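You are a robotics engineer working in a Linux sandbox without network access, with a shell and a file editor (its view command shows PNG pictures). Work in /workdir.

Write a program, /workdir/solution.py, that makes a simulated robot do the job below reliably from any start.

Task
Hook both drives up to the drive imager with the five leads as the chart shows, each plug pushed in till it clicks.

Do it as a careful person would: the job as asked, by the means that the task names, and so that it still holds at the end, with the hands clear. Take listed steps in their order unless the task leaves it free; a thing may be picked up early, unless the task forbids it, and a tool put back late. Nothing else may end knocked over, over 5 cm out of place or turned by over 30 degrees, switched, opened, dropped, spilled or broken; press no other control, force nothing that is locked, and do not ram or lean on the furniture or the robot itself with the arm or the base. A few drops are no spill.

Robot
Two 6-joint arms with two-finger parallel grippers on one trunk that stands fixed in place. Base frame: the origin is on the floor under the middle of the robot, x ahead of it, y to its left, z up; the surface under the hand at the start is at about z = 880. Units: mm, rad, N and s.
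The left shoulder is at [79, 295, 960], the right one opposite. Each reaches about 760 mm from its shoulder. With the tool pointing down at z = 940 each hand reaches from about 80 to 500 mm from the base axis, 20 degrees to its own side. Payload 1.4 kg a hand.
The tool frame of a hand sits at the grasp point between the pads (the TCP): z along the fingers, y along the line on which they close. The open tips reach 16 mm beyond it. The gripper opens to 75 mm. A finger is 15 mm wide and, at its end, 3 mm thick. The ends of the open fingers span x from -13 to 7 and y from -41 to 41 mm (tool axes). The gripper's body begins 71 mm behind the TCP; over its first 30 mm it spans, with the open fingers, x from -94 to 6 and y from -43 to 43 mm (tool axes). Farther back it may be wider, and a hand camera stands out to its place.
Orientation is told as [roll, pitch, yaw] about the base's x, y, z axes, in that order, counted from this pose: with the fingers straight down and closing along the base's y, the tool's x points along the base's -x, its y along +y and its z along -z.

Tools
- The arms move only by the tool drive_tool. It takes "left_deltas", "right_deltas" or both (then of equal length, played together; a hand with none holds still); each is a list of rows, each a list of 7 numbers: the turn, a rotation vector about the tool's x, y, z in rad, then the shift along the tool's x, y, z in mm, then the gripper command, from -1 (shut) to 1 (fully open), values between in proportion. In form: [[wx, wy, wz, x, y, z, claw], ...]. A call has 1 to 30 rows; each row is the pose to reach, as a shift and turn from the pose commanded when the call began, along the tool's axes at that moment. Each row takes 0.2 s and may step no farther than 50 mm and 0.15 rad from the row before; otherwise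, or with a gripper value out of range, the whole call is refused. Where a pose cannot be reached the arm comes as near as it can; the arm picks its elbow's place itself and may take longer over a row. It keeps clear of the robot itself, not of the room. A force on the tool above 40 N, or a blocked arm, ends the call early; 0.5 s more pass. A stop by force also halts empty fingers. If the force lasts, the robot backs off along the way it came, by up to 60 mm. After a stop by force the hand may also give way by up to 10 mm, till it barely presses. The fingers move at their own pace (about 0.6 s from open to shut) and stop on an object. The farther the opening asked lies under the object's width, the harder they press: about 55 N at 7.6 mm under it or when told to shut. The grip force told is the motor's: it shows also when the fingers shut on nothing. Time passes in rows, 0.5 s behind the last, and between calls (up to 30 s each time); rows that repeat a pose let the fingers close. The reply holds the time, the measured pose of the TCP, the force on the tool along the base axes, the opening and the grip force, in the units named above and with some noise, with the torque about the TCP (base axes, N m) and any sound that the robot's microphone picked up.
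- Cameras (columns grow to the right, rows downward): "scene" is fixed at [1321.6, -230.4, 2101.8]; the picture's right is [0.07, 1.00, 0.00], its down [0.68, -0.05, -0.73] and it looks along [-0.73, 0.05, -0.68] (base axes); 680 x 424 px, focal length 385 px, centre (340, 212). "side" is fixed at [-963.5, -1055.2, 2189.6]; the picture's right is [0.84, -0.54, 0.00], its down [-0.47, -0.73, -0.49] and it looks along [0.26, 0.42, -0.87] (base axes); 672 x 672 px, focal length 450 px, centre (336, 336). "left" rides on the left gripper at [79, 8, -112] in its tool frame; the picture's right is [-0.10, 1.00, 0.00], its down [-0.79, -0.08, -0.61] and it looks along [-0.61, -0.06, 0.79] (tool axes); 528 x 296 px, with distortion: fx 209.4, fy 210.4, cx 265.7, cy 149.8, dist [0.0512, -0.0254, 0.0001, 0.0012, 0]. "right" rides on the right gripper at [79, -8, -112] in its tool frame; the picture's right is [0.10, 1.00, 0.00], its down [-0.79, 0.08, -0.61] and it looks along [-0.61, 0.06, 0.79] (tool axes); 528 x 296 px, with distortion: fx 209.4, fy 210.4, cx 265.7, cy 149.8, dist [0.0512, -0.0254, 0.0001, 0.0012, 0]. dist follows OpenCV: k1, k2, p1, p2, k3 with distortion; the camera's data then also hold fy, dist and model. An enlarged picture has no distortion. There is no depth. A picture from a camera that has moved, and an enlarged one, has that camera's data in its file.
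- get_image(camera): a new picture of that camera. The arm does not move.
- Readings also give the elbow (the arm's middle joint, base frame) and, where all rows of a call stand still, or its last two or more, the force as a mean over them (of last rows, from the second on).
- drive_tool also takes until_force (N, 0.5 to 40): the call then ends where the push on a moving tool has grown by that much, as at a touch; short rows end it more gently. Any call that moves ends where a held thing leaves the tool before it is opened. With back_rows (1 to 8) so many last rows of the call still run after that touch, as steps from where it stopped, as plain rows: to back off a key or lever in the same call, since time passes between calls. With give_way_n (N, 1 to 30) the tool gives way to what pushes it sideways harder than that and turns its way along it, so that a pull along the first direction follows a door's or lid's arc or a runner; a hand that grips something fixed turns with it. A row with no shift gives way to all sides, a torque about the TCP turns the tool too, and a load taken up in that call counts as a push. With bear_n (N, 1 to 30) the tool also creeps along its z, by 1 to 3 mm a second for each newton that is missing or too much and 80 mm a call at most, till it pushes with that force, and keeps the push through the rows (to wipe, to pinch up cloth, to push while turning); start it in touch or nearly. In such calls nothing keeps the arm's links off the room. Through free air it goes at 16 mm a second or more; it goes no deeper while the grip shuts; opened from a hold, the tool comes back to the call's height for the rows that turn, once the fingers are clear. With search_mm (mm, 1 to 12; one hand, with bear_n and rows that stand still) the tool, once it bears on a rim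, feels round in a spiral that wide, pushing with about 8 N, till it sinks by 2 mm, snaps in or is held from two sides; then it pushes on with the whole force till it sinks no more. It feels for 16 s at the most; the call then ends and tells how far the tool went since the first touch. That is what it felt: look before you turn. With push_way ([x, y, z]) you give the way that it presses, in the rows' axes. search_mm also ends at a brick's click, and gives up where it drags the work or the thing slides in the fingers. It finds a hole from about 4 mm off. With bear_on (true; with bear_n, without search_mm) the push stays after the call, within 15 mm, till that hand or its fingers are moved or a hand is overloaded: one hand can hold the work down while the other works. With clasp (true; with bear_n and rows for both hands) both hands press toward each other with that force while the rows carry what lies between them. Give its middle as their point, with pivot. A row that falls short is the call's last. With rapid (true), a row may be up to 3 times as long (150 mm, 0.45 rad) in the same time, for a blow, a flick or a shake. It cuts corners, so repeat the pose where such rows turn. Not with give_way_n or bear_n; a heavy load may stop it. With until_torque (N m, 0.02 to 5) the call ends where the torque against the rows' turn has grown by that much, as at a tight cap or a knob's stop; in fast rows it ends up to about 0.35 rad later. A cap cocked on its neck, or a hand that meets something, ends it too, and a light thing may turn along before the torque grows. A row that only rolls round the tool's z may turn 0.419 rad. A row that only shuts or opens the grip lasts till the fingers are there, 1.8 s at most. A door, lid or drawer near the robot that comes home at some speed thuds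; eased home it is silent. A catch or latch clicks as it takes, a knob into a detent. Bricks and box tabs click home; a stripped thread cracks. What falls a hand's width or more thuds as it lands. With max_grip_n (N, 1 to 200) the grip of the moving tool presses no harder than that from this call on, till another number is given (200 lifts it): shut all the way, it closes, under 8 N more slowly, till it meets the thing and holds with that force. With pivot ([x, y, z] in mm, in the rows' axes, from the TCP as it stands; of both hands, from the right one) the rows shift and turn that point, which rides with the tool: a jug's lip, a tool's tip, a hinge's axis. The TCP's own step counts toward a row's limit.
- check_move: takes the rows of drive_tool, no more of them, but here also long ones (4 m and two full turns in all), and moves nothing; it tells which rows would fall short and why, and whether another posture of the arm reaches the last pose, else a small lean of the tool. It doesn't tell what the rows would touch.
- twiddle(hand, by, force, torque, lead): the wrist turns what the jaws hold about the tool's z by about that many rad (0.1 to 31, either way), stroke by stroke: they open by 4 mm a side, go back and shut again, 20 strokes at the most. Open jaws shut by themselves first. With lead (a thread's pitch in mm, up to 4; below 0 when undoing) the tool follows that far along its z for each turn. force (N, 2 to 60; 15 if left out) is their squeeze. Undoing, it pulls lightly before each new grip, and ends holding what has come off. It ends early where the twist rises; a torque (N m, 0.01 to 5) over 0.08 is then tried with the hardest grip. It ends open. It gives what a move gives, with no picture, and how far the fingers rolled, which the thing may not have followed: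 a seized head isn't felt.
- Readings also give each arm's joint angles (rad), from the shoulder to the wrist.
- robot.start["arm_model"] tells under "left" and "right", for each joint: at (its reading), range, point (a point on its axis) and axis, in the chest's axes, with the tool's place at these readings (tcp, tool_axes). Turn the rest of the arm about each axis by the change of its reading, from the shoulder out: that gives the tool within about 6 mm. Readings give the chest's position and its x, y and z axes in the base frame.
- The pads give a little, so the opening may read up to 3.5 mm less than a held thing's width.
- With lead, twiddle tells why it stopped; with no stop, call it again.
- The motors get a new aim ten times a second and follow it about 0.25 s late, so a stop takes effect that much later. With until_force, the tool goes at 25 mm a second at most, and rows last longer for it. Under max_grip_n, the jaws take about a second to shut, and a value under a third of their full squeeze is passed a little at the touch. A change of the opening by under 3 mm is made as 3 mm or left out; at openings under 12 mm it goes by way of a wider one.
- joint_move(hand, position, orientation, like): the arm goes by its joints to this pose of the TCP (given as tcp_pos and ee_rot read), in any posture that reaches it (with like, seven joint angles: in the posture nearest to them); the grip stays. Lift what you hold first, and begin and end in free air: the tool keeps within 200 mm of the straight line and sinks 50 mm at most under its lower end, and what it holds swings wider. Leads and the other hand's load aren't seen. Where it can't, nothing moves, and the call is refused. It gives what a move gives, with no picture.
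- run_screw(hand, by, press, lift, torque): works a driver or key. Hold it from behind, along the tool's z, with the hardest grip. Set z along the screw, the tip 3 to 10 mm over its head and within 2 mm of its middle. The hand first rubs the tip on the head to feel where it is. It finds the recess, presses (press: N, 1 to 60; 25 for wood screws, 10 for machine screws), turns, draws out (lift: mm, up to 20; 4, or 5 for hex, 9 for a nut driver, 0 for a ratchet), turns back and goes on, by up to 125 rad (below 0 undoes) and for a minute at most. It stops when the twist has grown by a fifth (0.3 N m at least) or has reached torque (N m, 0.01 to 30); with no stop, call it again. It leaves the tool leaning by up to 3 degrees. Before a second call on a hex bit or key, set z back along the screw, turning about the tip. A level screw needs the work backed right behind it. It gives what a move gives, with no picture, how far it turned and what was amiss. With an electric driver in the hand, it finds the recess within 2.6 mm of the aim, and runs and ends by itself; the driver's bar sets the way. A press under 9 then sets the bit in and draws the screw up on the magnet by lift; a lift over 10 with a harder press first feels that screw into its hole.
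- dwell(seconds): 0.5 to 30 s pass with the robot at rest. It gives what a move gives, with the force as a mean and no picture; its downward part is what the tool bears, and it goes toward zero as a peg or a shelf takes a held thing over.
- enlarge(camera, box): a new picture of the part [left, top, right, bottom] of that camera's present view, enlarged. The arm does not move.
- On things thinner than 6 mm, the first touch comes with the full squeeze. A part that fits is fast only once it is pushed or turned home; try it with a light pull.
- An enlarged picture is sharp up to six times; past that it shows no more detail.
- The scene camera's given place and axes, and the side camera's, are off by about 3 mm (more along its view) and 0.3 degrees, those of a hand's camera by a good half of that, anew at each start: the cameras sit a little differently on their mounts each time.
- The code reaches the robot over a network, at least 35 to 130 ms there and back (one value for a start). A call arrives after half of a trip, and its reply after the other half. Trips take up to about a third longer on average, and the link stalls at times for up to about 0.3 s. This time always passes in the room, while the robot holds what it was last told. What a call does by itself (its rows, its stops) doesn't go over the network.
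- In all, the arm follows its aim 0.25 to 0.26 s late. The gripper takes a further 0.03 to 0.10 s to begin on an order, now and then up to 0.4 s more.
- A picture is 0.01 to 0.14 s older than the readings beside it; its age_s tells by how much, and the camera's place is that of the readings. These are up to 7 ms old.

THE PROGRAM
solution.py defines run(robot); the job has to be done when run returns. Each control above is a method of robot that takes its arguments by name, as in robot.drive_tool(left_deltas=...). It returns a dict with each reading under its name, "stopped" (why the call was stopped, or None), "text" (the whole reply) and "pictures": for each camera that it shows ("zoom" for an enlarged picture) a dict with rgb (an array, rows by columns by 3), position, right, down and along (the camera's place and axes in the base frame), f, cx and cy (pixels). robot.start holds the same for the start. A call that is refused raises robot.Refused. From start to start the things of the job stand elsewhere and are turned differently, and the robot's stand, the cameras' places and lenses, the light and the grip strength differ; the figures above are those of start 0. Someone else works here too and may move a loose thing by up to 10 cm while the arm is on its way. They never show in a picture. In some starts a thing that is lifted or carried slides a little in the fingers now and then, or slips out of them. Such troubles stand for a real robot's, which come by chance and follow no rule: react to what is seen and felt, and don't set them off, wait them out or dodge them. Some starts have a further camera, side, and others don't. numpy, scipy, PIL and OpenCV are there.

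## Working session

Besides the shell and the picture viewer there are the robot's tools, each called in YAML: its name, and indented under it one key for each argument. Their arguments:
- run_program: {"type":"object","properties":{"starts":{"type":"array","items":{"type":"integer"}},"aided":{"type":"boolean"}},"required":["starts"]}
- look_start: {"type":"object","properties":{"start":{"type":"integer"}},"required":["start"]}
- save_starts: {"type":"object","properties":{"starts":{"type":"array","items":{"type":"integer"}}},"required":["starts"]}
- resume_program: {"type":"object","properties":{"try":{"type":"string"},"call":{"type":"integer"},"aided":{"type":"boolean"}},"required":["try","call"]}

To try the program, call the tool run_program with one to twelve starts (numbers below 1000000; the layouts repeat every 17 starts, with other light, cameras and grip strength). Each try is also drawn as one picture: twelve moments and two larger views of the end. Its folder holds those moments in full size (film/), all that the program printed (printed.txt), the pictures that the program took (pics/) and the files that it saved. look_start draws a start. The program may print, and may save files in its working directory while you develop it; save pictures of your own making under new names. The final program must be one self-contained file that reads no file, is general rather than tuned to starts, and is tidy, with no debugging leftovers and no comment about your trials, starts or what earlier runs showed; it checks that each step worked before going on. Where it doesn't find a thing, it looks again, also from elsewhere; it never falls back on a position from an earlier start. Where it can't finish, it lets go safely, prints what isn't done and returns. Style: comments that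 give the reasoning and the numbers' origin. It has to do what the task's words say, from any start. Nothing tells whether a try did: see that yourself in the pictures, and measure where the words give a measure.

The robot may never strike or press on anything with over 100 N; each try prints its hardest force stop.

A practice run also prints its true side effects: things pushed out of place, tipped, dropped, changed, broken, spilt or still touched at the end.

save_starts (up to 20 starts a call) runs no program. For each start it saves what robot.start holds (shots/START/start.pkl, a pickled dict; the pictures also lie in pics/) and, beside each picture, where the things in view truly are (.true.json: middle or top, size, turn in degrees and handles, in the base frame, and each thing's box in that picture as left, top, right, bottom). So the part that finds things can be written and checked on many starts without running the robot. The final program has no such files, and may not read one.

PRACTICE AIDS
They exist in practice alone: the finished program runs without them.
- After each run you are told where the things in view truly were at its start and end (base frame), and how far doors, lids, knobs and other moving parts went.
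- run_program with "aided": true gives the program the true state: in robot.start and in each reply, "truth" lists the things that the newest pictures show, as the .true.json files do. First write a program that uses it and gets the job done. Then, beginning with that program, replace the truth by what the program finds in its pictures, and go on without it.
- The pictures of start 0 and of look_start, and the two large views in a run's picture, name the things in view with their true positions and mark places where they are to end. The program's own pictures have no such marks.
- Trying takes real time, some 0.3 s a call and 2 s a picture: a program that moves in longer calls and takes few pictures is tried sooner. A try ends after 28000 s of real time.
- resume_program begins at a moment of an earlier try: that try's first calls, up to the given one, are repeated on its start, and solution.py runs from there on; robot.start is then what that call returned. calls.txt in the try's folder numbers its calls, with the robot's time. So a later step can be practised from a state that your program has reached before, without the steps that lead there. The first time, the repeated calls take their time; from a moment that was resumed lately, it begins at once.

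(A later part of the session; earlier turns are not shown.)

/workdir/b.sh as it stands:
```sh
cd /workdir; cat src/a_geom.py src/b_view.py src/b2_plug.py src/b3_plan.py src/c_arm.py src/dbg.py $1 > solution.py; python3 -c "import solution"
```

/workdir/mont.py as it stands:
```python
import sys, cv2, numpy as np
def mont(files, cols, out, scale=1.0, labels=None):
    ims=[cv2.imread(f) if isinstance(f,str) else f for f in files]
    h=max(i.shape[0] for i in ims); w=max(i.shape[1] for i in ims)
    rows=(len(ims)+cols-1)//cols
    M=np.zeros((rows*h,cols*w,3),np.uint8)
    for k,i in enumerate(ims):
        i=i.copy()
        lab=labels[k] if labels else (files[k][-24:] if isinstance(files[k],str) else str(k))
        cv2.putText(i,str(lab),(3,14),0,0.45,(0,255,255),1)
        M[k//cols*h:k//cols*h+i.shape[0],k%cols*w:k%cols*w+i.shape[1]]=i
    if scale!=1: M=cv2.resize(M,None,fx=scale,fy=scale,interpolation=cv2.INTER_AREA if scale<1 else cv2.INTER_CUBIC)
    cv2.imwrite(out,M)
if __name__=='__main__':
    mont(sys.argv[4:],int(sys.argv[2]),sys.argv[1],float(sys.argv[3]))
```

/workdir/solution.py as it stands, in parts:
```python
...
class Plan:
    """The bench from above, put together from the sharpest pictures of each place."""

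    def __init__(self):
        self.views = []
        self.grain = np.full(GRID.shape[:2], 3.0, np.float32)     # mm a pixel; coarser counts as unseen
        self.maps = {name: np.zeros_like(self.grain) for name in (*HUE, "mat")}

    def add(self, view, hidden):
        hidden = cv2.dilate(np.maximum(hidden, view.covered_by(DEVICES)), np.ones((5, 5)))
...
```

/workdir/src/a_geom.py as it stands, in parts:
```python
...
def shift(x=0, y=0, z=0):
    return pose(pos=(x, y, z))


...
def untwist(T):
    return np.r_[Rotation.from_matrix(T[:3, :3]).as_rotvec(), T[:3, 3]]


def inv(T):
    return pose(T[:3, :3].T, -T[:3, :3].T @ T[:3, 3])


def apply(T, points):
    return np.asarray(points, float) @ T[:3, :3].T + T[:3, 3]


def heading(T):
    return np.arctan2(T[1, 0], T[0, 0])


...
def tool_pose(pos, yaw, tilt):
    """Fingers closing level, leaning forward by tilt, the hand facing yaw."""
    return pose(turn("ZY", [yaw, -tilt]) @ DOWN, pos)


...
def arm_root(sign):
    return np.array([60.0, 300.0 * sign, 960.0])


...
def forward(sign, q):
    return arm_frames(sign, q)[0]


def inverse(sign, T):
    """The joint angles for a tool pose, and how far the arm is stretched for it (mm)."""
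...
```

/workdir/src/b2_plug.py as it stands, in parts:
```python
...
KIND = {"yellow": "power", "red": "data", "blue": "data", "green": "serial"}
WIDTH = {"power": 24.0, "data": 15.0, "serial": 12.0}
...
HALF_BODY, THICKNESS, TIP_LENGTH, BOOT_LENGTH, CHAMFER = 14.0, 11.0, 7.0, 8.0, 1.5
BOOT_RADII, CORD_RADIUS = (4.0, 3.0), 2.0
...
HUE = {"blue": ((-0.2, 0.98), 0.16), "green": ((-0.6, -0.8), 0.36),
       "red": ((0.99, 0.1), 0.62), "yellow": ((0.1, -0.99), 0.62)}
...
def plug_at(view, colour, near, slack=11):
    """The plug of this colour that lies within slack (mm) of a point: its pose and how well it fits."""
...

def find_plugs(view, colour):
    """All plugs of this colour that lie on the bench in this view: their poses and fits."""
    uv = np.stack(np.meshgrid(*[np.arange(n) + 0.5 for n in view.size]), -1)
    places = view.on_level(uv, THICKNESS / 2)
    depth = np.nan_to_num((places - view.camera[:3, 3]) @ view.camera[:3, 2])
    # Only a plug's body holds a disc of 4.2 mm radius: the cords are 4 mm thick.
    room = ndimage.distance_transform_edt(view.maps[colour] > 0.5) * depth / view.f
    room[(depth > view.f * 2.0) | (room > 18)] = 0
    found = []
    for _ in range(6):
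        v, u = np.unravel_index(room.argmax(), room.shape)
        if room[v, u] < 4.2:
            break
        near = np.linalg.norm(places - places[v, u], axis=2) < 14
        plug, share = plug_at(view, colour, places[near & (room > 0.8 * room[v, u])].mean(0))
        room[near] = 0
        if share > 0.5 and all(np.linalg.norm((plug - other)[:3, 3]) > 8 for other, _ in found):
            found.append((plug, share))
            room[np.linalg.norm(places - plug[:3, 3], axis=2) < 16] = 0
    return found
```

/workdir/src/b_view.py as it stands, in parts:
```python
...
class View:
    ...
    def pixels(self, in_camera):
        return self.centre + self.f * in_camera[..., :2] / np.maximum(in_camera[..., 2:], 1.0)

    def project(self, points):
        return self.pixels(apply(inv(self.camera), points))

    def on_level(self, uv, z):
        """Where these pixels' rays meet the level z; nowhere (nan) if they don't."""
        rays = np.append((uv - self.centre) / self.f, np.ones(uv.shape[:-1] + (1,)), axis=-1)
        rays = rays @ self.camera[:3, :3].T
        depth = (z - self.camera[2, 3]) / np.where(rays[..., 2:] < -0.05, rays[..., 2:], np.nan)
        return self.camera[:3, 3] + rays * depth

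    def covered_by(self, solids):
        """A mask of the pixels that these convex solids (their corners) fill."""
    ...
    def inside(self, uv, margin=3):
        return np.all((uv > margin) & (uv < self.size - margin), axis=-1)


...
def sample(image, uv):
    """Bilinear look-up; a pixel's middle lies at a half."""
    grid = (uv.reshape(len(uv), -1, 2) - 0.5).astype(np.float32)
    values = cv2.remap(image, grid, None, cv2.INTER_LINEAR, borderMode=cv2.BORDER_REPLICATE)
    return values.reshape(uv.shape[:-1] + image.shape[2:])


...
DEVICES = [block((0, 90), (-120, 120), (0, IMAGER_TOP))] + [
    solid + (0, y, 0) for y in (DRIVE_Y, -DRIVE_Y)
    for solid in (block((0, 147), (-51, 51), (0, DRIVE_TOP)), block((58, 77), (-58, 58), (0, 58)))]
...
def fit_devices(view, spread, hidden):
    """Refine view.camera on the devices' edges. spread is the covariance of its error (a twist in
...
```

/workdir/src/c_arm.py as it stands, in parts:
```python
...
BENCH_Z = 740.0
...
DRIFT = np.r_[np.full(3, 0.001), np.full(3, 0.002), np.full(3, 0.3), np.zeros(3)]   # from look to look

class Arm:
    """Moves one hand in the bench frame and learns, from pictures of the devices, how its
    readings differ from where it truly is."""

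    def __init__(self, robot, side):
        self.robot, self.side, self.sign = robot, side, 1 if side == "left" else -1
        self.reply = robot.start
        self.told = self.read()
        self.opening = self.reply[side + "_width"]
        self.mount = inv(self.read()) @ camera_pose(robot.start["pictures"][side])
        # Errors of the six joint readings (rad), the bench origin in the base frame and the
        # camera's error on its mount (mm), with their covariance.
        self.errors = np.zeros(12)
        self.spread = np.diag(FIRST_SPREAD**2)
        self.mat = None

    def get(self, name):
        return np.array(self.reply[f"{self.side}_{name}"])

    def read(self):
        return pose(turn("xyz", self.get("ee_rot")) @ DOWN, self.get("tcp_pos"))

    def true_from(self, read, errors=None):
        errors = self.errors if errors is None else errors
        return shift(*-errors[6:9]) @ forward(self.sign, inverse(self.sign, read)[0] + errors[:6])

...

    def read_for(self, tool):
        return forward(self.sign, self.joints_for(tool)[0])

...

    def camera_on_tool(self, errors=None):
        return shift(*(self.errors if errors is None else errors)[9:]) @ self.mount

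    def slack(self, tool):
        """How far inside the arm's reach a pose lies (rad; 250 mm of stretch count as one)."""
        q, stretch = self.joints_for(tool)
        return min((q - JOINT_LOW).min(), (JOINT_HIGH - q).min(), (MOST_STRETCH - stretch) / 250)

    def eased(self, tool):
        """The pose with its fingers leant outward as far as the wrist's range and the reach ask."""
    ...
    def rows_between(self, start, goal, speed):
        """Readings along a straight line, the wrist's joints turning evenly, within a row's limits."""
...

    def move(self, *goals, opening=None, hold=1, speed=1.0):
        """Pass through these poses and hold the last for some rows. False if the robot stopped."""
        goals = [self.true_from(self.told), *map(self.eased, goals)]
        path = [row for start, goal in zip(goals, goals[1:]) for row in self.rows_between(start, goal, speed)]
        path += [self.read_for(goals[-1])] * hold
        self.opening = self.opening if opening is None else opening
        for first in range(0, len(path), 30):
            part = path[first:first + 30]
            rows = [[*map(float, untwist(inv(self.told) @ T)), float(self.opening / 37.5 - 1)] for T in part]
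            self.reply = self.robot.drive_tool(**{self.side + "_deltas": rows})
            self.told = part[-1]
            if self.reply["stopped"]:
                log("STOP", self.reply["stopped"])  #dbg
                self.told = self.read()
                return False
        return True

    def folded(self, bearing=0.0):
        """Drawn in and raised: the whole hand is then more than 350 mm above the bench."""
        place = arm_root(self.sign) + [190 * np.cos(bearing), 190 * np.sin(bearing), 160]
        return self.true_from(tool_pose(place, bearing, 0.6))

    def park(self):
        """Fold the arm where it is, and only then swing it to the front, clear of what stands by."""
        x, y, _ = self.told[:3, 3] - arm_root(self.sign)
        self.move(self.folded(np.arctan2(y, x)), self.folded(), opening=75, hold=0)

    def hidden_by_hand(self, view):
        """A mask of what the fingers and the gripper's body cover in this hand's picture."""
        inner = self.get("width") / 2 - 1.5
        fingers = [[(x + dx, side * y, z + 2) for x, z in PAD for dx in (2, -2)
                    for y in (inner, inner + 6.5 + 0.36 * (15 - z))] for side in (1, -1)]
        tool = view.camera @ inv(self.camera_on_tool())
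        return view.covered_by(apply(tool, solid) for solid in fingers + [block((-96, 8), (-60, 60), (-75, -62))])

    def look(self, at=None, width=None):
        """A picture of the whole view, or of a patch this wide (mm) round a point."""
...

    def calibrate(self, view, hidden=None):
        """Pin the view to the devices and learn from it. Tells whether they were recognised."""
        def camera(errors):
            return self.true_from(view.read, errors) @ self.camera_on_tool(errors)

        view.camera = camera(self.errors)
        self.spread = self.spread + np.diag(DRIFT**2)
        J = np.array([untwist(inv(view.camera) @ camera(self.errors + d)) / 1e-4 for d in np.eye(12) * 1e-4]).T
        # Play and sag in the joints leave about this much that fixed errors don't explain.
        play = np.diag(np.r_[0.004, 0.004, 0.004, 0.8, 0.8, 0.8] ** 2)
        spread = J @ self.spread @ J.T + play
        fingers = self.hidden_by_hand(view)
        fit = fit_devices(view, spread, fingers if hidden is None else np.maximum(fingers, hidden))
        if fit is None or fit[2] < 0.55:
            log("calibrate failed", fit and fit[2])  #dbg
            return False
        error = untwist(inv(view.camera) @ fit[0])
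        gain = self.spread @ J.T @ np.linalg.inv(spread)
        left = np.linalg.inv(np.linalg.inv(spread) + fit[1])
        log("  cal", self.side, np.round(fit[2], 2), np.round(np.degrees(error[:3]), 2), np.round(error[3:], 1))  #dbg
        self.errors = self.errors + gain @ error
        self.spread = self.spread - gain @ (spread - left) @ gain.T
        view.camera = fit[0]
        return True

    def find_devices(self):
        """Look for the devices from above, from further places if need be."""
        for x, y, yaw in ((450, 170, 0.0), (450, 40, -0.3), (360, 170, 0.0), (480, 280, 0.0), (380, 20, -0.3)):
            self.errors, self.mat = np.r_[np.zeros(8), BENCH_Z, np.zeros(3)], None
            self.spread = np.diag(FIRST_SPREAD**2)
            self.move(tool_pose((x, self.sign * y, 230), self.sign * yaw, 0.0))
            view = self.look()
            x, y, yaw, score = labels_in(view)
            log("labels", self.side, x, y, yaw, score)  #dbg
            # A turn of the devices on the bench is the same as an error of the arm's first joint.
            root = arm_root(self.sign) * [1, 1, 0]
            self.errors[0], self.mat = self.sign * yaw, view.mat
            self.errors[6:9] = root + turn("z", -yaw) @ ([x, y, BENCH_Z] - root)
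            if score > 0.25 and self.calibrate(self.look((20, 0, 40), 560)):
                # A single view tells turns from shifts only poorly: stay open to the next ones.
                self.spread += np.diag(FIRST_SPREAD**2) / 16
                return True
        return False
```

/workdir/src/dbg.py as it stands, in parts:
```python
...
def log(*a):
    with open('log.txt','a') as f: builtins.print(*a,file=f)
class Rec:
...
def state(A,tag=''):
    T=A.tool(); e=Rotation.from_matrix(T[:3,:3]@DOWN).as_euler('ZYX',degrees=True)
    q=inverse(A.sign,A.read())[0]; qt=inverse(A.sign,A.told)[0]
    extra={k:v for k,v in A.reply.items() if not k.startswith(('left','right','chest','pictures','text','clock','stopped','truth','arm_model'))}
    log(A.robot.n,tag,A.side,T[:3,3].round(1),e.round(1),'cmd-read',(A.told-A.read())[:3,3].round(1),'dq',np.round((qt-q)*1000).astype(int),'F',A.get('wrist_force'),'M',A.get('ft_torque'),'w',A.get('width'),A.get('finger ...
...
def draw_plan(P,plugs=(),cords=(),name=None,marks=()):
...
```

View /workdir/v/a.png

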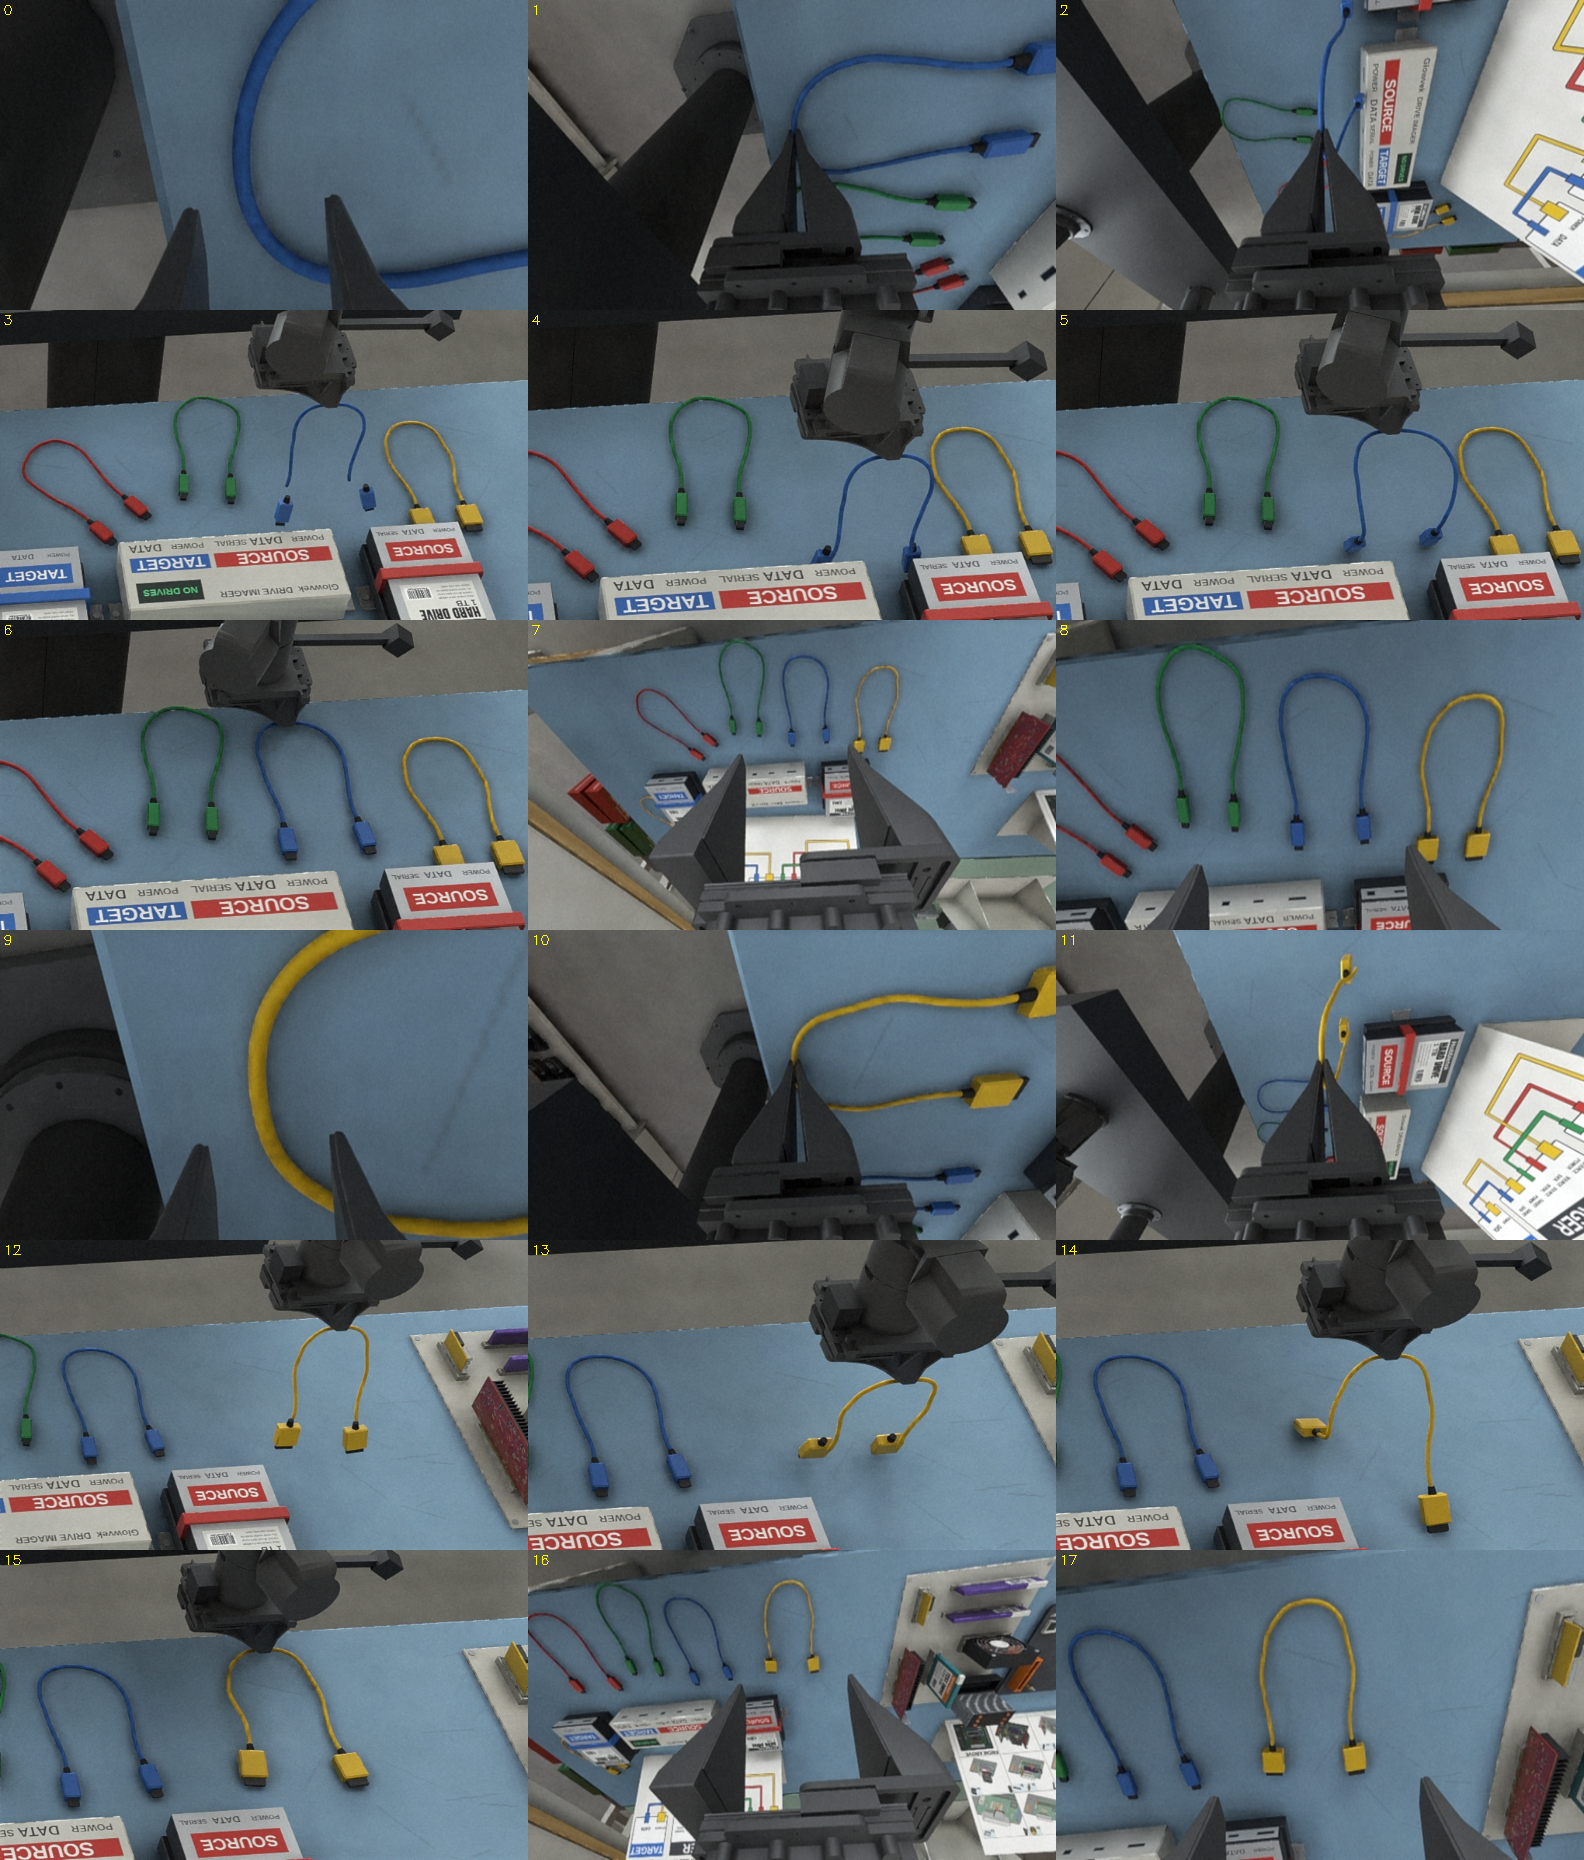

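```bash
cd /workdir && python3 - <<'E'
s=open('src/b2_plug.py').read()
s=s[:s.index('def find_plugs')].rstrip()+'\n'
open('src/b2_plug.py','w').write(s)
E
cat > src/b3_plan.py <<'E'


# ---------------------------------------------------------------- what lies on the bench

CELL = 1.5
GRID = np.dstack(np.meshgrid(np.arange(-310, 290, CELL), np.arange(-520, 560, CELL), indexing="ij"))
COARSEST = 3.0                           # mm a pixel at which a cord can still be seen
CORD_LENGTH, STRIDE = 300.0, 6.0         # from boot to boot, and the step in which it is traced
UPSTAND_Y = -470.0                       # the board that stands 40 mm beyond the mat's right edge


def cells_in(x, y):
    """A mask of the plan's cells within these two ranges."""
    return (GRID[..., 0] > x[0]) & (GRID[..., 0] < x[1]) & (GRID[..., 1] > y[0]) & (GRID[..., 1] < y[1])


def read_plan(plan, points):
    cells = (np.asarray(points)[..., :2] - GRID[0, 0]) / CELL
    return ndimage.map_coordinates(plan, np.moveaxis(cells, -1, 0), order=1, mode="nearest")


def disc(radius):
    return cv2.getStructuringElement(cv2.MORPH_ELLIPSE, (2 * round(radius / CELL) + 1,) * 2)


def distance_to(mask):
    return ndimage.distance_transform_edt(~mask) * CELL if mask.any() else np.full(mask.shape, 999.0)


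class Loose:
    """A lead with one or two plugs lying on the bench; the cord runs from the first of them."""

    def __init__(self, colour, plugs, cord):
        self.colour, self.plugs, self.cord = colour, plugs, cord
        bodies = [apply(plug, [(x, y * WIDTH[KIND[colour]] / 2, 0) for x in (-14, 0, 18) for y in (-1, 0, 1)])
                  for plug in plugs]
        self.points = np.vstack([cord] + [body[:, :2] for body in bodies])
        self.middle = np.mean([plug[:2, 3] for plug in plugs], axis=0)


class Plan:
    """The bench from above, put together from the sharpest pictures of each place."""

    def __init__(self, seated):
        self.seated = seated             # the corners of the plugs that are in their sockets
        self.views, self.source = [], np.zeros(GRID.shape[:2], int)
        self.grain = np.full(GRID.shape[:2], COARSEST, np.float32)
        self.maps = {name: np.zeros_like(self.grain) for name in (*HUE, "mat")}

    def add(self, view, hidden):
        hidden = cv2.dilate(np.maximum(hidden, view.covered_by(DEVICES + self.seated)), np.ones((5, 5)))
        for name in self.maps:
            view.maps[name] *= 1 - hidden
        points = apply(inv(view.camera), np.insert(GRID, 2, CORD_RADIUS, axis=2))
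        uv = view.pixels(points)
        seen = view.inside(uv) & (points[..., 2] > 20) & (sample(hidden, uv) < 0.5)
        grain = np.sqrt(np.maximum(points[..., 2], 0) ** 3 / view.camera[2, 3]) / view.f
        # A plug is cut off at a picture's border, so another picture is preferred there.
        grain = np.minimum(grain + 1.0 * (distance_to(~seen) < 25), np.maximum(grain, COARSEST - 0.1))
        better = seen & (grain < self.grain)
        self.grain[better], self.source[better] = grain[better], len(self.views)
        for name, plan in self.maps.items():
            plan[better] = sample(view.maps[name], uv)[better]
        self.views.append(view)
        self.seen = self.grain < COARSEST
        # The mat with the leads on it: closing over 25 mm fills even two plugs side by side.
        bare = np.uint8((self.maps["mat"] > 0.5) | ~self.seen)
        self.mat = self.seen & (cv2.morphologyEx(bare, cv2.MORPH_CLOSE, disc(25)) > 0)

    def heights(self):
        """How high what stands on each cell reaches, with 4 mm to spare all round."""
        tall = self.seen & ~self.mat & cells_in((-200, 999), (UPSTAND_Y + 50, 999))
        heights = np.where(tall | (GRID[..., 1] < UPSTAND_Y), 340.0, 0.0).astype(np.float32)
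        for corners in DEVICES + self.seated:
            x, y, z = np.sort(corners, axis=0)[[0, -1]].T
            heights = np.maximum(heights, np.float32(z[1] + 4) * cells_in(x, y))
        return cv2.dilate(heights, disc(4))

    def plugs(self, colour):
        """The plugs of this colour that lie on the mat, the best seen first."""
        # Only a plug's body holds a disc of 4.2 mm radius: the cords are 4 mm thick.
        room = distance_to(self.maps[colour] * self.mat < 0.5)
        found = []
        for _ in range(8):
            cell = np.unravel_index(room.argmax(), room.shape)
            if room[cell] < 4.2:
                break
            near, view = np.linalg.norm(GRID - GRID[cell], axis=2) < 14, self.views[self.source[cell]]
            middle = view.project(np.append(GRID[near & (room > 0.8 * room[cell])].mean(0), CORD_RADIUS))
            plug, share = plug_at(view, colour, view.on_level(middle, THICKNESS / 2))
            room[near] = 0
            if share > 0.55 and all(np.linalg.norm((plug - other)[:3, 3]) > 8 for _, other in found):
                found.append((share, plug))
                room[np.linalg.norm(GRID - plug[:2, 3], axis=2) < 16] = 0
        return [plug for _, plug in sorted(found, key=lambda pair: -pair[0])]

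    def follow(self, colour, plug):
        """The cord from this plug's boot on, as far as it can be seen: the best of many paths
        that grow by a stride at a time, keep to its colour and bend little."""
        ridge = np.where(self.mat, np.minimum(cv2.GaussianBlur(self.maps[colour], (0, 0), 0.8), 0.8) - 0.15, -0.03)
        paths = apply(plug, [[(-HALF_BODY - BOOT_LENGTH, 0, 0)]])[..., :2]
        ways, scores, bends = np.array([heading(plug) + np.pi]), np.zeros(1), np.linspace(-0.4, 0.4, 9)
        best = 0.0, paths[0]
        for _ in range(int(CORD_LENGTH / STRIDE)):
            ways = (ways[:, None] + bends).ravel()
            parent = np.repeat(np.arange(len(paths)), len(bends))
            step = STRIDE * np.c_[np.cos(ways), np.sin(ways)]
            ends = paths[parent, -1] + step
            scores = ((scores[:, None] - 1.5 * bends**2).ravel()
                      + (read_plan(ridge, ends) + read_plan(ridge, ends - step / 2)) / 2)
            order = np.argsort(-scores)
            _, first = np.unique(np.round(np.c_[ends / 2, ways / 0.15])[order], axis=0, return_index=True)
            keep = order[np.sort(first)[:300]]
            paths = np.append(paths[parent[keep]], ends[keep, None], axis=1)
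            ways, scores = ways[keep], scores[keep]
            if scores[0] > best[0]:
                best = scores[0], paths[0]
        return best[1]

    def loose(self, colour):
        """The leads of this colour that have a plug on the mat."""
        traced = sorted(((plug, self.follow(colour, plug)) for plug in self.plugs(colour)), key=lambda t: -len(t[1]))
        leads = []
        while traced:
            plug, cord = traced.pop(0)
            # Two plugs are of one lead if the cords traced from them meet.
            gaps = [np.linalg.norm(cord[:, None] - other, axis=2).min() for _, other in traced]
            partner = [traced.pop(np.argmin(gaps))[0]] if gaps and min(gaps) < 60 else []
            leads.append(Loose(colour, [plug] + partner, cord))
        return leads
E
python3 - <<'E'
s=open('/workdir/src/c_arm.py').read()
s=s.replace('''        self.mat = None

''','''        self.play = np.eye(4)            # what these left unexplained at the last look (tool frame)
        self.mat = None
        self.aim = np.array([0.0, 0.0, 1.5])   # how far beyond a socket to aim: the joints' friction lands it low

''',1)
old=s[s.index('    def true_from'):s.index('    def read_for')]
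new='''    def true_from(self, read):
        return shift(*-self.errors[6:9]) @ forward(self.sign, inverse(self.sign, read)[0] + self.errors[:6]) @ self.play

    def joints_for(self, tool):
        q, stretch = inverse(self.sign, shift(*self.errors[6:9]) @ tool @ inv(self.play))
        return q - self.errors[:6], stretch

'''
s=s.replace(old,new)
s=s.replace('''    def camera_on_tool(self, errors=None):
        return shift(*(self.errors if errors is None else errors)[9:]) @ self.mount
''','''    def camera_on_tool(self):
        return shift(*self.errors[9:]) @ self.mount
''')
old=s[s.index('    def move('):s.index('    def folded')]
new='''    def move(self, *goals, opening=None, hold=1, speed=1.0, smooth=False):
        """Pass through these poses and hold the last for some rows. False if the robot stopped."""
        goals = [self.true_from(self.told), *map(self.eased, goals)]
        path = [row for start, goal in zip(goals, goals[1:]) for row in self.rows_between(start, goal, speed)]
        if smooth:    # a mean over 4 rows, one swing of a hanging lead, doesn't set it swinging
            joints = np.array([inverse(self.sign, T)[0] for T in [self.told] * 3 + path + path[-1:] * 3])
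            path = [forward(self.sign, joints[k:k + 4].mean(0)) for k in range(len(joints) - 3)]
        path += [self.read_for(goals[-1])] * hold
        self.opening = self.opening if opening is None else opening
        for first in range(0, len(path), 30):
            part = path[first:first + 30]
            self.reply = self.robot.drive_tool(**self.rows(part))
            self.told = part[-1]
            if self.reply["stopped"]:
                log("STOP", self.reply["stopped"])  #dbg
                self.told = self.read()
                return False
        return True

    def rows(self, reads):
        claw = float(self.opening / 37.5 - 1)
        return {self.side + "_deltas": [[*map(float, untwist(inv(self.told) @ T)), claw] for T in reads]}

    def free_of_itself(self, *tools):
        """Whether the robot's own body lets the hand pass through these poses."""
        try:
            reply = self.robot.check_move(**self.rows([self.read_for(self.eased(T)) for T in tools]))
        except self.robot.Refused:
            return False
        if "would fall short" in reply["text"]: log("   check:", reply["text"][:150])  #dbg
        return "would fall short" not in reply["text"]

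    def travel(self, *goals, **options):
        """Move through free air. Rows are told from the last command, so after a row that fell
        short the arm is sent to a pose by its joints, which makes the two agree again."""
        arrived = self.move(*goals, **options)
        if np.linalg.norm((self.told - self.read())[:3, 3]) > 12:
            log("RESYNC", (self.told - self.read())[:3, 3])  #dbg
            self.told, arrived = self.read(), False
            try:
                self.reply = self.robot.joint_move(hand=self.side, position=self.get("tcp_pos").tolist(),
                                                   orientation=self.get("ee_rot").tolist(),
                                                   like=self.get("joint angles").tolist())
            except self.robot.Refused:
                pass
        return arrived

    def touch_down(self, tool):
        """Go down to a pose at the mat, slowly for the last 8 mm, making up for the present lag."""
        tool = shift(*(self.true_from(self.told) - self.tool())[:2, 3], 0) @ tool
        self.move(*(shift(z=z) @ tool for z in (16, 11, 8, 6, 4, 2, 0)), speed=0.3)
        return self.tool()[2, 3] - tool[2, 3]

'''
s=s.replace(old,new)
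s=s.replace('''        x, y, _ = self.told[:3, 3] - arm_root(self.sign)
        self.move(self.folded(np.arctan2(y, x)), self.folded(), opening=75, hold=0)
''','''        x, y, _ = self.told[:3, 3] - arm_root(self.sign)
        if np.linalg.norm((self.true_from(self.told) - self.folded())[:3, 3]) > 20:
            outward = self.sign * max(0.0, self.sign * np.arctan2(y, x))
            self.move(self.folded(outward), self.folded(), opening=75, hold=0)
''')
old=s[s.index('        def camera(errors):'):s.index('    def find_devices')]
new='''        def camera(errors):
            tool = shift(*-errors[6:9]) @ forward(self.sign, joints + errors[:6])
            return tool @ shift(*errors[9:]) @ self.mount

        joints, guess = inverse(self.sign, view.read)[0], view.camera
        view.camera = camera(self.errors)
        self.spread = self.spread + np.diag(DRIFT**2)
        J = np.array([untwist(inv(view.camera) @ camera(self.errors + d)) / 1e-4 for d in np.eye(12) * 1e-4]).T
        spread = J @ self.spread @ J.T + np.diag(PLAY**2)
        fit = fit_devices(view, spread, np.maximum(self.hidden_by_hand(view), view.covered_by(hidden)))
        if fit is None or fit[2] < 0.55:
            log("calibrate failed", fit and fit[2])  #dbg
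            view.camera = guess
            return False
        # A Kalman filter's step.
        error = untwist(inv(view.camera) @ fit[0])
        gain = self.spread @ J.T @ np.linalg.inv(spread)
        left = np.linalg.inv(np.linalg.inv(spread) + fit[1])
        log("  cal", self.side, np.round(fit[2], 2), np.round(np.degrees(error[:3]), 2), np.round(error[3:], 1))  #dbg
        self.errors = self.errors + gain @ error
        self.spread = self.spread - gain @ (spread - left) @ gain.T
        self.play = self.camera_on_tool() @ inv(camera(self.errors)) @ fit[0] @ inv(self.camera_on_tool())
        view.camera = fit[0]
        return True

'''
s=s.replace(old,new).replace('def calibrate(self, view, hidden=None):','def calibrate(self, view, hidden=()):')
s=s.replace('''

class Arm:''','''PLAY = np.r_[np.full(3, 0.005), np.full(3, 1.0)]   # what sag and backlash add to the camera's pose


class Arm:''')
s=s.replace("self.errors, self.mat = np.r_[np.zeros(8), BENCH_Z, np.zeros(3)], None","self.errors, self.play, self.mat = np.r_[np.zeros(8), BENCH_Z, np.zeros(3)], np.eye(4), None")
s=s.rstrip()+'''

    def look_over(self, plan, x, y):
        """Add a patch of 560 x 300 mm round this point to the plan, seen from 300 mm up in the
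        upper part of the picture, which the fingers don't hide."""
        tool = tool_pose((x - 150, np.clip(y, UPSTAND_Y + 110, None), 300), 0, 0)
        for _ in range(3):
            tool = self.eased(tool_pose(tool[:3, 3], 0, 0))
            camera = tool @ self.camera_on_tool()
            ray = camera[:3, :3] @ (0, -0.33, 1)
            tool[0, 3] += x - camera[0, 3] + ray[0] * camera[2, 3] / ray[2]
        self.travel(tool, opening=75)
        self.calibrate(self.look(), plan.seated)
        view = self.look((x, y, 0), 560)
        plan.add(view, self.hidden_by_hand(view))
'''
open('/workdir/src/c_arm.py','w').write(s)
E
cat > x4.py <<'E'
def run(robot):
    robot=Rec(robot)
    arms=[Arm(robot,'left'),Arm(robot,'right')]
    for A in arms: A.park()
    P=Plan([])
    for A in arms:
        A.find_devices(); s=A.sign
        A.look_over(P,-130,230 if s>0 else -190); state(A)
        A.look_over(P,130,350*s); state(A)
        A.park()
    for k,v in enumerate(P.views): keep(v,f'view{k}')
    L=[l for c in HUE for l in P.loose(c)]
    draw_plan(P,[(l.colour,T) for l in L for T in l.plugs],[l.cord for l in L],'plan.png')
    for l in L: log(l.colour,len(l.plugs),len(l.cord)*6)
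    A=arms[0]
    if robot.start['left_tcp_pos'][0]>323 and robot.start['left_tcp_pos'][0]<324:
      for z in (15,250):
        for x in (170,200,230,260,300,350,450):
            row=''
            for y in range(300,-301,-50):
                T=tool_pose((x-A.errors[6],y-A.errors[7],z),-np.pi/2,0); E=A.eased(T)
                lean=np.arccos(-E[2,2])
                row+=' %3d%s'%(lean*100,'!' if A.slack(E)<-0.01 else ' ' if A.free_of_itself(T) else 'X')
            log('ROW',z,x,row)
E
sh b.sh x4.py
```

```text
(no output)
```

run_program:
  starts: [0,3,5,13]

```text
start 0: the program ran to its end; ended at 44 s after 204 calls; force stops 0; side effects: none; picture: runs/018_start0/film.png
truly, at the start (base frame, mm): red data lead middle [343.0, -98.0, 743.0]; red data plug middle [401.0, -21.0, 745.0], turned -54.0 degrees; red data plug middle [434.0, -66.0, 745.0], turned -54.0 degrees; yellow power lead middle [353.0, 335.0, 743.0]; yellow power plug middle [445.0, 365.0, 745.0], turned -89.0 degrees; yellow power plug middle [446.0, 309.0, 745.0], turned -89.0 degrees; green serial lead middle [287.0, 84.0, 743.0]; green serial plug middle [383.0, 95.0, 745.0], turned -100.0 degrees; green serial plug middle [373.0, 40.0, 745.0], turned -100.0 degrees; yellow power lead middle [618.0, -260.0, 743.0]; yellow power plug middle [686.0, -191.0, 745.0], turned -61.0 degrees; yellow power plug middle [713.0, -240.0, 745.0], turned -61.0 degrees; blue data lead middle [309.0, 179.0, 743.0]; blue data plug middle [401.0, 209.0, 745.0], turned -89.0 degrees; blue data plug middle [402.0, 153.0, 745.0], turned -89.0 degrees; laser printer cord middle [584.0, -566.0, 937.0]
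truly, at the end (base frame, mm): red data lead middle [343.0, -98.0, 743.0]; red data plug middle [401.0, -21.0, 745.0], turned -54.0 degrees; red data plug middle [434.0, -66.0, 745.0], turned -54.0 degrees; yellow power lead middle [353.0, 335.0, 743.0]; yellow power plug middle [445.0, 365.0, 745.0], turned -89.0 degrees; yellow power plug middle [446.0, 309.0, 745.0], turned -89.0 degrees; green serial lead middle [287.0, 84.0, 743.0]; green serial plug middle [383.0, 95.0, 745.0], turned -100.0 degrees; green serial plug middle [373.0, 40.0, 745.0], turned -100.0 degrees; yellow power lead middle [618.0, -260.0, 743.0]; yellow power plug middle [686.0, -191.0, 745.0], turned -61.0 degrees; yellow power plug middle [713.0, -240.0, 745.0], turned -61.0 degrees; blue data lead middle [309.0, 179.0, 743.0]; blue data plug middle [401.0, 209.0, 745.0], turned -89.0 degrees; blue data plug middle [402.0, 153.0, 745.0], turned -89.0 degrees; laser printer plug middle [630.0, -483.0, 1000.0], turned 0.0 degrees

start 3: the program ran to its end; ended at 28 s after 22 calls; force stops 0; side effects: none; picture: runs/018_start3/film.png
truly, at the start (base frame, mm): red data lead middle [364.0, -42.0, 743.0]; red data plug middle [460.0, -49.0, 745.0], turned -111.0 degrees; red data plug middle [439.0, -102.0, 745.0], turned -111.0 degrees; yellow power lead middle [639.0, 427.0, 743.0]; yellow power plug middle [735.0, 420.0, 745.0], turned -110.0 degrees; yellow power plug middle [716.0, 368.0, 745.0], turned -110.0 degrees; green serial lead middle [358.0, 73.0, 744.0]; green serial plug middle [455.0, 75.0, 746.0], turned -106.0 degrees; green serial plug middle [438.0, 21.0, 745.0], turned -105.0 degrees; yellow power lead middle [676.0, -359.0, 742.0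]; yellow power plug middle [736.0, -283.0, 745.0], turned -55.0 degrees; yellow power plug middle [768.0, -329.0, 745.0], turned -55.0 degrees; blue data lead middle [388.0, 104.0, 743.0]; blue data plug middle [447.0, 178.0, 745.0], turned -60.0 degrees; blue data plug middle [484.0, 132.0, 745.0], turned -57.0 degrees
truly, at the end (base frame, mm): red data lead middle [364.0, -42.0, 743.0]; red data plug middle [460.0, -49.0, 745.0], turned -111.0 degrees; red data plug middle [439.0, -102.0, 745.0], turned -111.0 degrees; yellow power lead middle [639.0, 427.0, 743.0]; yellow power plug middle [735.0, 420.0, 745.0], turned -110.0 degrees; yellow power plug middle [716.0, 368.0, 745.0], turned -110.0 degrees; green serial lead middle [358.0, 73.0, 744.0]; green serial plug middle [455.0, 75.0, 746.0], turned -106.0 degrees; green serial plug middle [438.0, 21.0, 745.0], turned -105.0 degrees; yellow power lead middle [676.0, -359.0, 742.0]; yellow power plug middle [736.0, -283.0, 745.0], turned -55.0 degrees; yellow power plug middle [768.0, -329.0, 745.0], turned -55.0 degrees; blue data lead middle [388.0, 104.0, 743.0]; blue data plug middle [447.0, 178.0, 745.0], turned -60.0 degrees; blue data plug middle [484.0, 132.0, 745.0], turned -57.0 degrees

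start 5: the program ran to its end; ended at 30 s after 22 calls; force stops 0; side effects: none; picture: runs/018_start5/film.png
truly, at the start (base frame, mm): red data lead middle [304.0, -79.0, 743.0]; red data plug middle [400.0, -95.0, 745.0], turned -115.0 degrees; red data plug middle [375.0, -141.0, 745.0], turned -115.0 degrees; yellow power lead middle [401.0, 318.0, 743.0]; yellow power plug middle [475.0, 380.0, 745.0], turned -67.0 degrees; yellow power plug middle [497.0, 329.0, 745.0], turned -67.0 degrees; green serial lead middle [312.0, -8.0, 768.0]; green serial plug middle [392.0, 18.0, 746.0], turned -42.0 degrees; green serial plug middle [404.0, -30.0, 749.0], turned -15.0 degrees; yellow power lead middle [630.0, -330.0, 743.0]; yellow power plug middle [674.0, -238.0, 745.0], turned -70.0 degrees; yellow power plug middle [693.0, -291.0, 745.0], turned -70.0 degrees; blue data lead middle [336.0, 96.0, 743.0]; blue data plug middle [432.0, 105.0, 745.0], turned -101.0 degrees; blue data plug middle [421.0, 50.0, 745.0], turned -101.0 degrees; plug-in power module middle [320.0, 523.0, 763.0], turned -90.0 degrees
truly, at the end (base frame, mm): red data lead middle [304.0, -79.0, 743.0]; red data plug middle [400.0, -95.0, 745.0], turned -115.0 degrees; red data plug middle [375.0, -141.0, 745.0], turned -115.0 degrees; yellow power lead middle [401.0, 318.0, 743.0]; yellow power plug middle [475.0, 380.0, 745.0], turned -67.0 degrees; yellow power plug middle [497.0, 329.0, 745.0], turned -67.0 degrees; green serial lead middle [312.0, -8.0, 768.0]; green serial plug middle [392.0, 18.0, 746.0], turned -42.0 degrees; green serial plug middle [404.0, -30.0, 749.0], turned -15.0 degrees; yellow power lead middle [630.0, -330.0, 743.0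]; yellow power plug middle [674.0, -238.0, 745.0], turned -70.0 degrees; yellow power plug middle [693.0, -291.0, 745.0], turned -70.0 degrees; blue data lead middle [336.0, 96.0, 743.0]; blue data plug middle [432.0, 105.0, 745.0], turned -101.0 degrees; blue data plug middle [421.0, 50.0, 745.0], turned -101.0 degrees; plug-in power module middle [320.0, 523.0, 763.0], turned -90.0 degrees

start 13: the program ran to its end; ended at 30 s after 22 calls; force stops 0; side effects: none; picture: runs/018_start13/film.png
truly, at the start (base frame, mm): red data lead middle [316.0, -176.0, 743.0]; red data plug middle [409.0, -153.0, 745.0], turned -93.0 degrees; red data plug middle [406.0, -209.0, 745.0], turned -93.0 degrees; yellow power lead middle [631.0, 270.0, 743.0]; yellow power plug middle [713.0, 238.0, 745.0], turned -113.0 degrees; yellow power plug middle [691.0, 187.0, 745.0], turned -113.0 degrees; green serial lead middle [297.0, -45.0, 743.0]; green serial plug middle [393.0, -33.0, 745.0], turned -99.0 degrees; green serial plug middle [383.0, -88.0, 745.0], turned -100.0 degrees; yellow power lead middle [411.0, -402.0, 743.0]; yellow power plug middle [496.0, -357.0, 745.0], turned -79.0 degrees; yellow power plug middle [507.0, -412.0, 745.0], turned -79.0 degrees; blue data lead middle [338.0, 34.0, 743.0]; blue data plug middle [431.0, 60.0, 745.0], turned -90.0 degrees; blue data plug middle [430.0, 4.0, 745.0], turned -91.0 degrees; plug-in power module middle [320.0, 523.0, 763.0], turned -90.0 degrees
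truly, at the end (base frame, mm): red data lead middle [316.0, -176.0, 743.0]; red data plug middle [409.0, -153.0, 745.0], turned -93.0 degrees; red data plug middle [406.0, -209.0, 745.0], turned -93.0 degrees; yellow power lead middle [631.0, 270.0, 743.0]; yellow power plug middle [713.0, 238.0, 745.0], turned -113.0 degrees; yellow power plug middle [691.0, 187.0, 745.0], turned -113.0 degrees; green serial lead middle [297.0, -45.0, 743.0]; green serial plug middle [393.0, -33.0, 745.0], turned -99.0 degrees; green serial plug middle [383.0, -88.0, 745.0], turned -100.0 degrees; yellow power lead middle [411.0, -402.0, 743.0]; yellow power plug middle [496.0, -357.0, 745.0], turned -79.0 degrees; yellow power plug middle [507.0, -412.0, 745.0], turned -79.0 degrees; blue data lead middle [338.0, 34.0, 743.0]; blue data plug middle [431.0, 60.0, 745.0], turned -90.0 degrees; blue data plug middle [430.0, 4.0, 745.0], turned -91.0 degrees; plug-in power module middle [320.0, 523.0, 763.0], turned -90.0 degrees
```

```bash
cd /workdir && grep ROW runs/018_start0/log.txt; grep -h check runs/018_start0/log.txt | cut -c1-130 | sed 's/short by.*//' | sort | uniq -c; for s in 0 3 5 13; do grep -v -e ROW -e check -e '  cal' runs/018_start$s/log.txt | cut -c1-110; done; python3 mont.py v/a.png 2 1 runs/018_start{0,3,5,13}/plan.png
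```

```text
ROW 15 170    0X   0X   0X   0X   0X   0X   0X   0X   0X   0X  13X  33X  53X
ROW 15 200    0X   0X   0X   0X   0X   0X   0X   0X   0X   0X  15X  35X  56X
ROW 15 230    0    0    0    0    0    0    0    0    0    0   19X  39X  59X
ROW 15 260    0    0    0    0    0    0    0    0    0    3   23   42   63 
ROW 15 300    0    0    0    0    0    0    0    0    0   10   29   48   69 
ROW 15 350    0    0    0    0    0    0    0    0    2   20   38   57   78 
ROW 15 450    0    0    0    0    0    0    0   12   27   43   61   81  108 
ROW 250 170    5    0    0    0    0    0    0    0   10   26   43   61   79 
ROW 250 200    0    0    0    0    0    0    0    1   12   28X  46X  63X  81X
ROW 250 230    0    0    0    0    0    0    0    4   16   31X  48X  66X  83X
ROW 250 260    0    0    0    0    0    0    0    6   19   35   52X  69X  87X
ROW 250 300    0    0    0    0    0    0    2   11   24   41   57X  74X  91X
ROW 250 350    0    0    0    0    0    0    9   19   33   49   65   81X  99X
ROW 250 450    0    0    1    4   10   19   29   42   55   69   84  101  122 
     16    check: left hand would fall short: row 1 (row 1: the arm would meet the other arm; 
     29    check: left hand would fall short: row 1 (row 1: the arm would meet the robot's body; 
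labels left 490.0 56.0 0.025000000000000466 0.40466199589582175
8  left [-226.2  224.6  300.7] [-0.2 -4.8 -0.5] cmd-read [-1.8 -2.6 -1.6] dq [ 7 -9 14 -6 -6  7] F [-1.2 -0.4 
11  left [-19.4 351.4 305.1] [ -0.6 -13.9   4. ] cmd-read [-2.6  0.3 -2.8] dq [-2 -6 21 -4  0  2] F [-4.3 -1. 
labels right 462.0 56.0 0.025000000000000466 0.3873675814214175
18  right [-230.1 -190.1  300. ] [-0.2 -5.3  4.6] cmd-read [ 1.5 -4.   1. ] dq [-14   0  -4   8   1 -14] F [ 1
21  right [ -30.7 -346.8  303.1] [  0.4 -15.2   1. ] cmd-read [-0.  -0.2 -2.9] dq [  2 -12  30 -23   7   5] F 
blue 2 306
green 2 306
red 2 306
yellow 2 306
yellow 2 306
labels left 530.0 64.0 4.440892098500626e-16 0.316750191244457
8  left [-216.6  226.   301.3] [-0.3 -3.6 -0.4] cmd-read [-1.5  0.5 -0.9] dq [-2 -9 13 -7 -1  1] F [ 0.9 -0.3 
11  left [-98.  348.4 301.7] [ -1.1 -23.3   5.8] cmd-read [ 2.5  0.8 -1.1] dq [ 1 11 -9 -1  2  0] F [-2.1 -0.6
labels right 526.0 60.0 4.440892098500626e-16 0.40732609022700217
18  right [-223.8 -187.3  299.8] [ 0.2 -5.   3.4] cmd-read [-1.4 -0.8 -0.8] dq [ 0 -7 12 -4  0  3] F [3.  2.2 
21  right [ -95.5 -349.3  302.6] [ -0.3 -22.8   1.6] cmd-read [ 1.1  0.4 -1.4] dq [ 2  0  6 -9  1 -2] F [-1.8 
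blue 2 306
green 2 306
red 2 306
yellow 2 306
yellow 2 306
labels left 494.0 -44.0 0.025000000000000466 0.38108671157400964
8  left [-210.3  226.4  298.4] [-0.1 -2.1 -1.2] cmd-read [ 0.2 -2.2 -1.4] dq [ 8  0  6 -9  1  8] F [-0.4 -0.3 
11  left [-18.9 352.3 301.6] [ -0.1 -13.1  -0.2] cmd-read [ 2.  -0.8  0.5] dq [  4  19 -33  18   5   3] F [-1.
labels right 486.0 -44.0 -0.024999999999999578 0.44421430190828914
18  right [-214.1 -184.6  297.9] [ 0.3 -2.6  1.6] cmd-read [ 0.3 -1.  -0.2] dq [-1 -4  4 -4  6  2] F [ 1.2 -0.
21  right [ -20.2 -348.4  304.5] [  0.1 -13.5  -2.3] cmd-read [-0.1 -1.  -1.9] dq [-2  0  7 -4  0 -6] F [-2.6 
blue 2 306
green 2 156
red 2 306
yellow 2 306
yellow 2 240
labels left 474.0 -52.0 4.440892098500626e-16 0.4627971234376673
8  left [-211.4  230.2  297.7] [-0.2 -2.4 -1. ] cmd-read [ 2.  -1.1  0.5] dq [ 0  7 -9  0 -1 -1] F [ 2.6 -1.5 
11  left [-12.2 344.8 304.4] [ -0.  -13.2   0.3] cmd-read [ 1.5  3.8 -1.9] dq [-9 10 -7  1 -3 -9] F [ 1.9 -0.5
labels right 490.0 -28.0 -0.12499999999999967 0.42030386300411493
18  right [-224.7 -168.4  295.3] [ 0.3 -5.1  3.3] cmd-read [-0.4 -0.6  1. ] dq [-6  0 -3  5 -5 -3] F [0.5 0.5 
21  right [ -37.  -357.8  302.2] [  0.2 -13.   -2.4] cmd-read [-0.  -0.2 -0.2] dq [ 0 -1  2 -2  2  2] F [3.1 0
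blue 2 306
green 2 306
red 2 306
yellow 2 306
yellow 2 306
```

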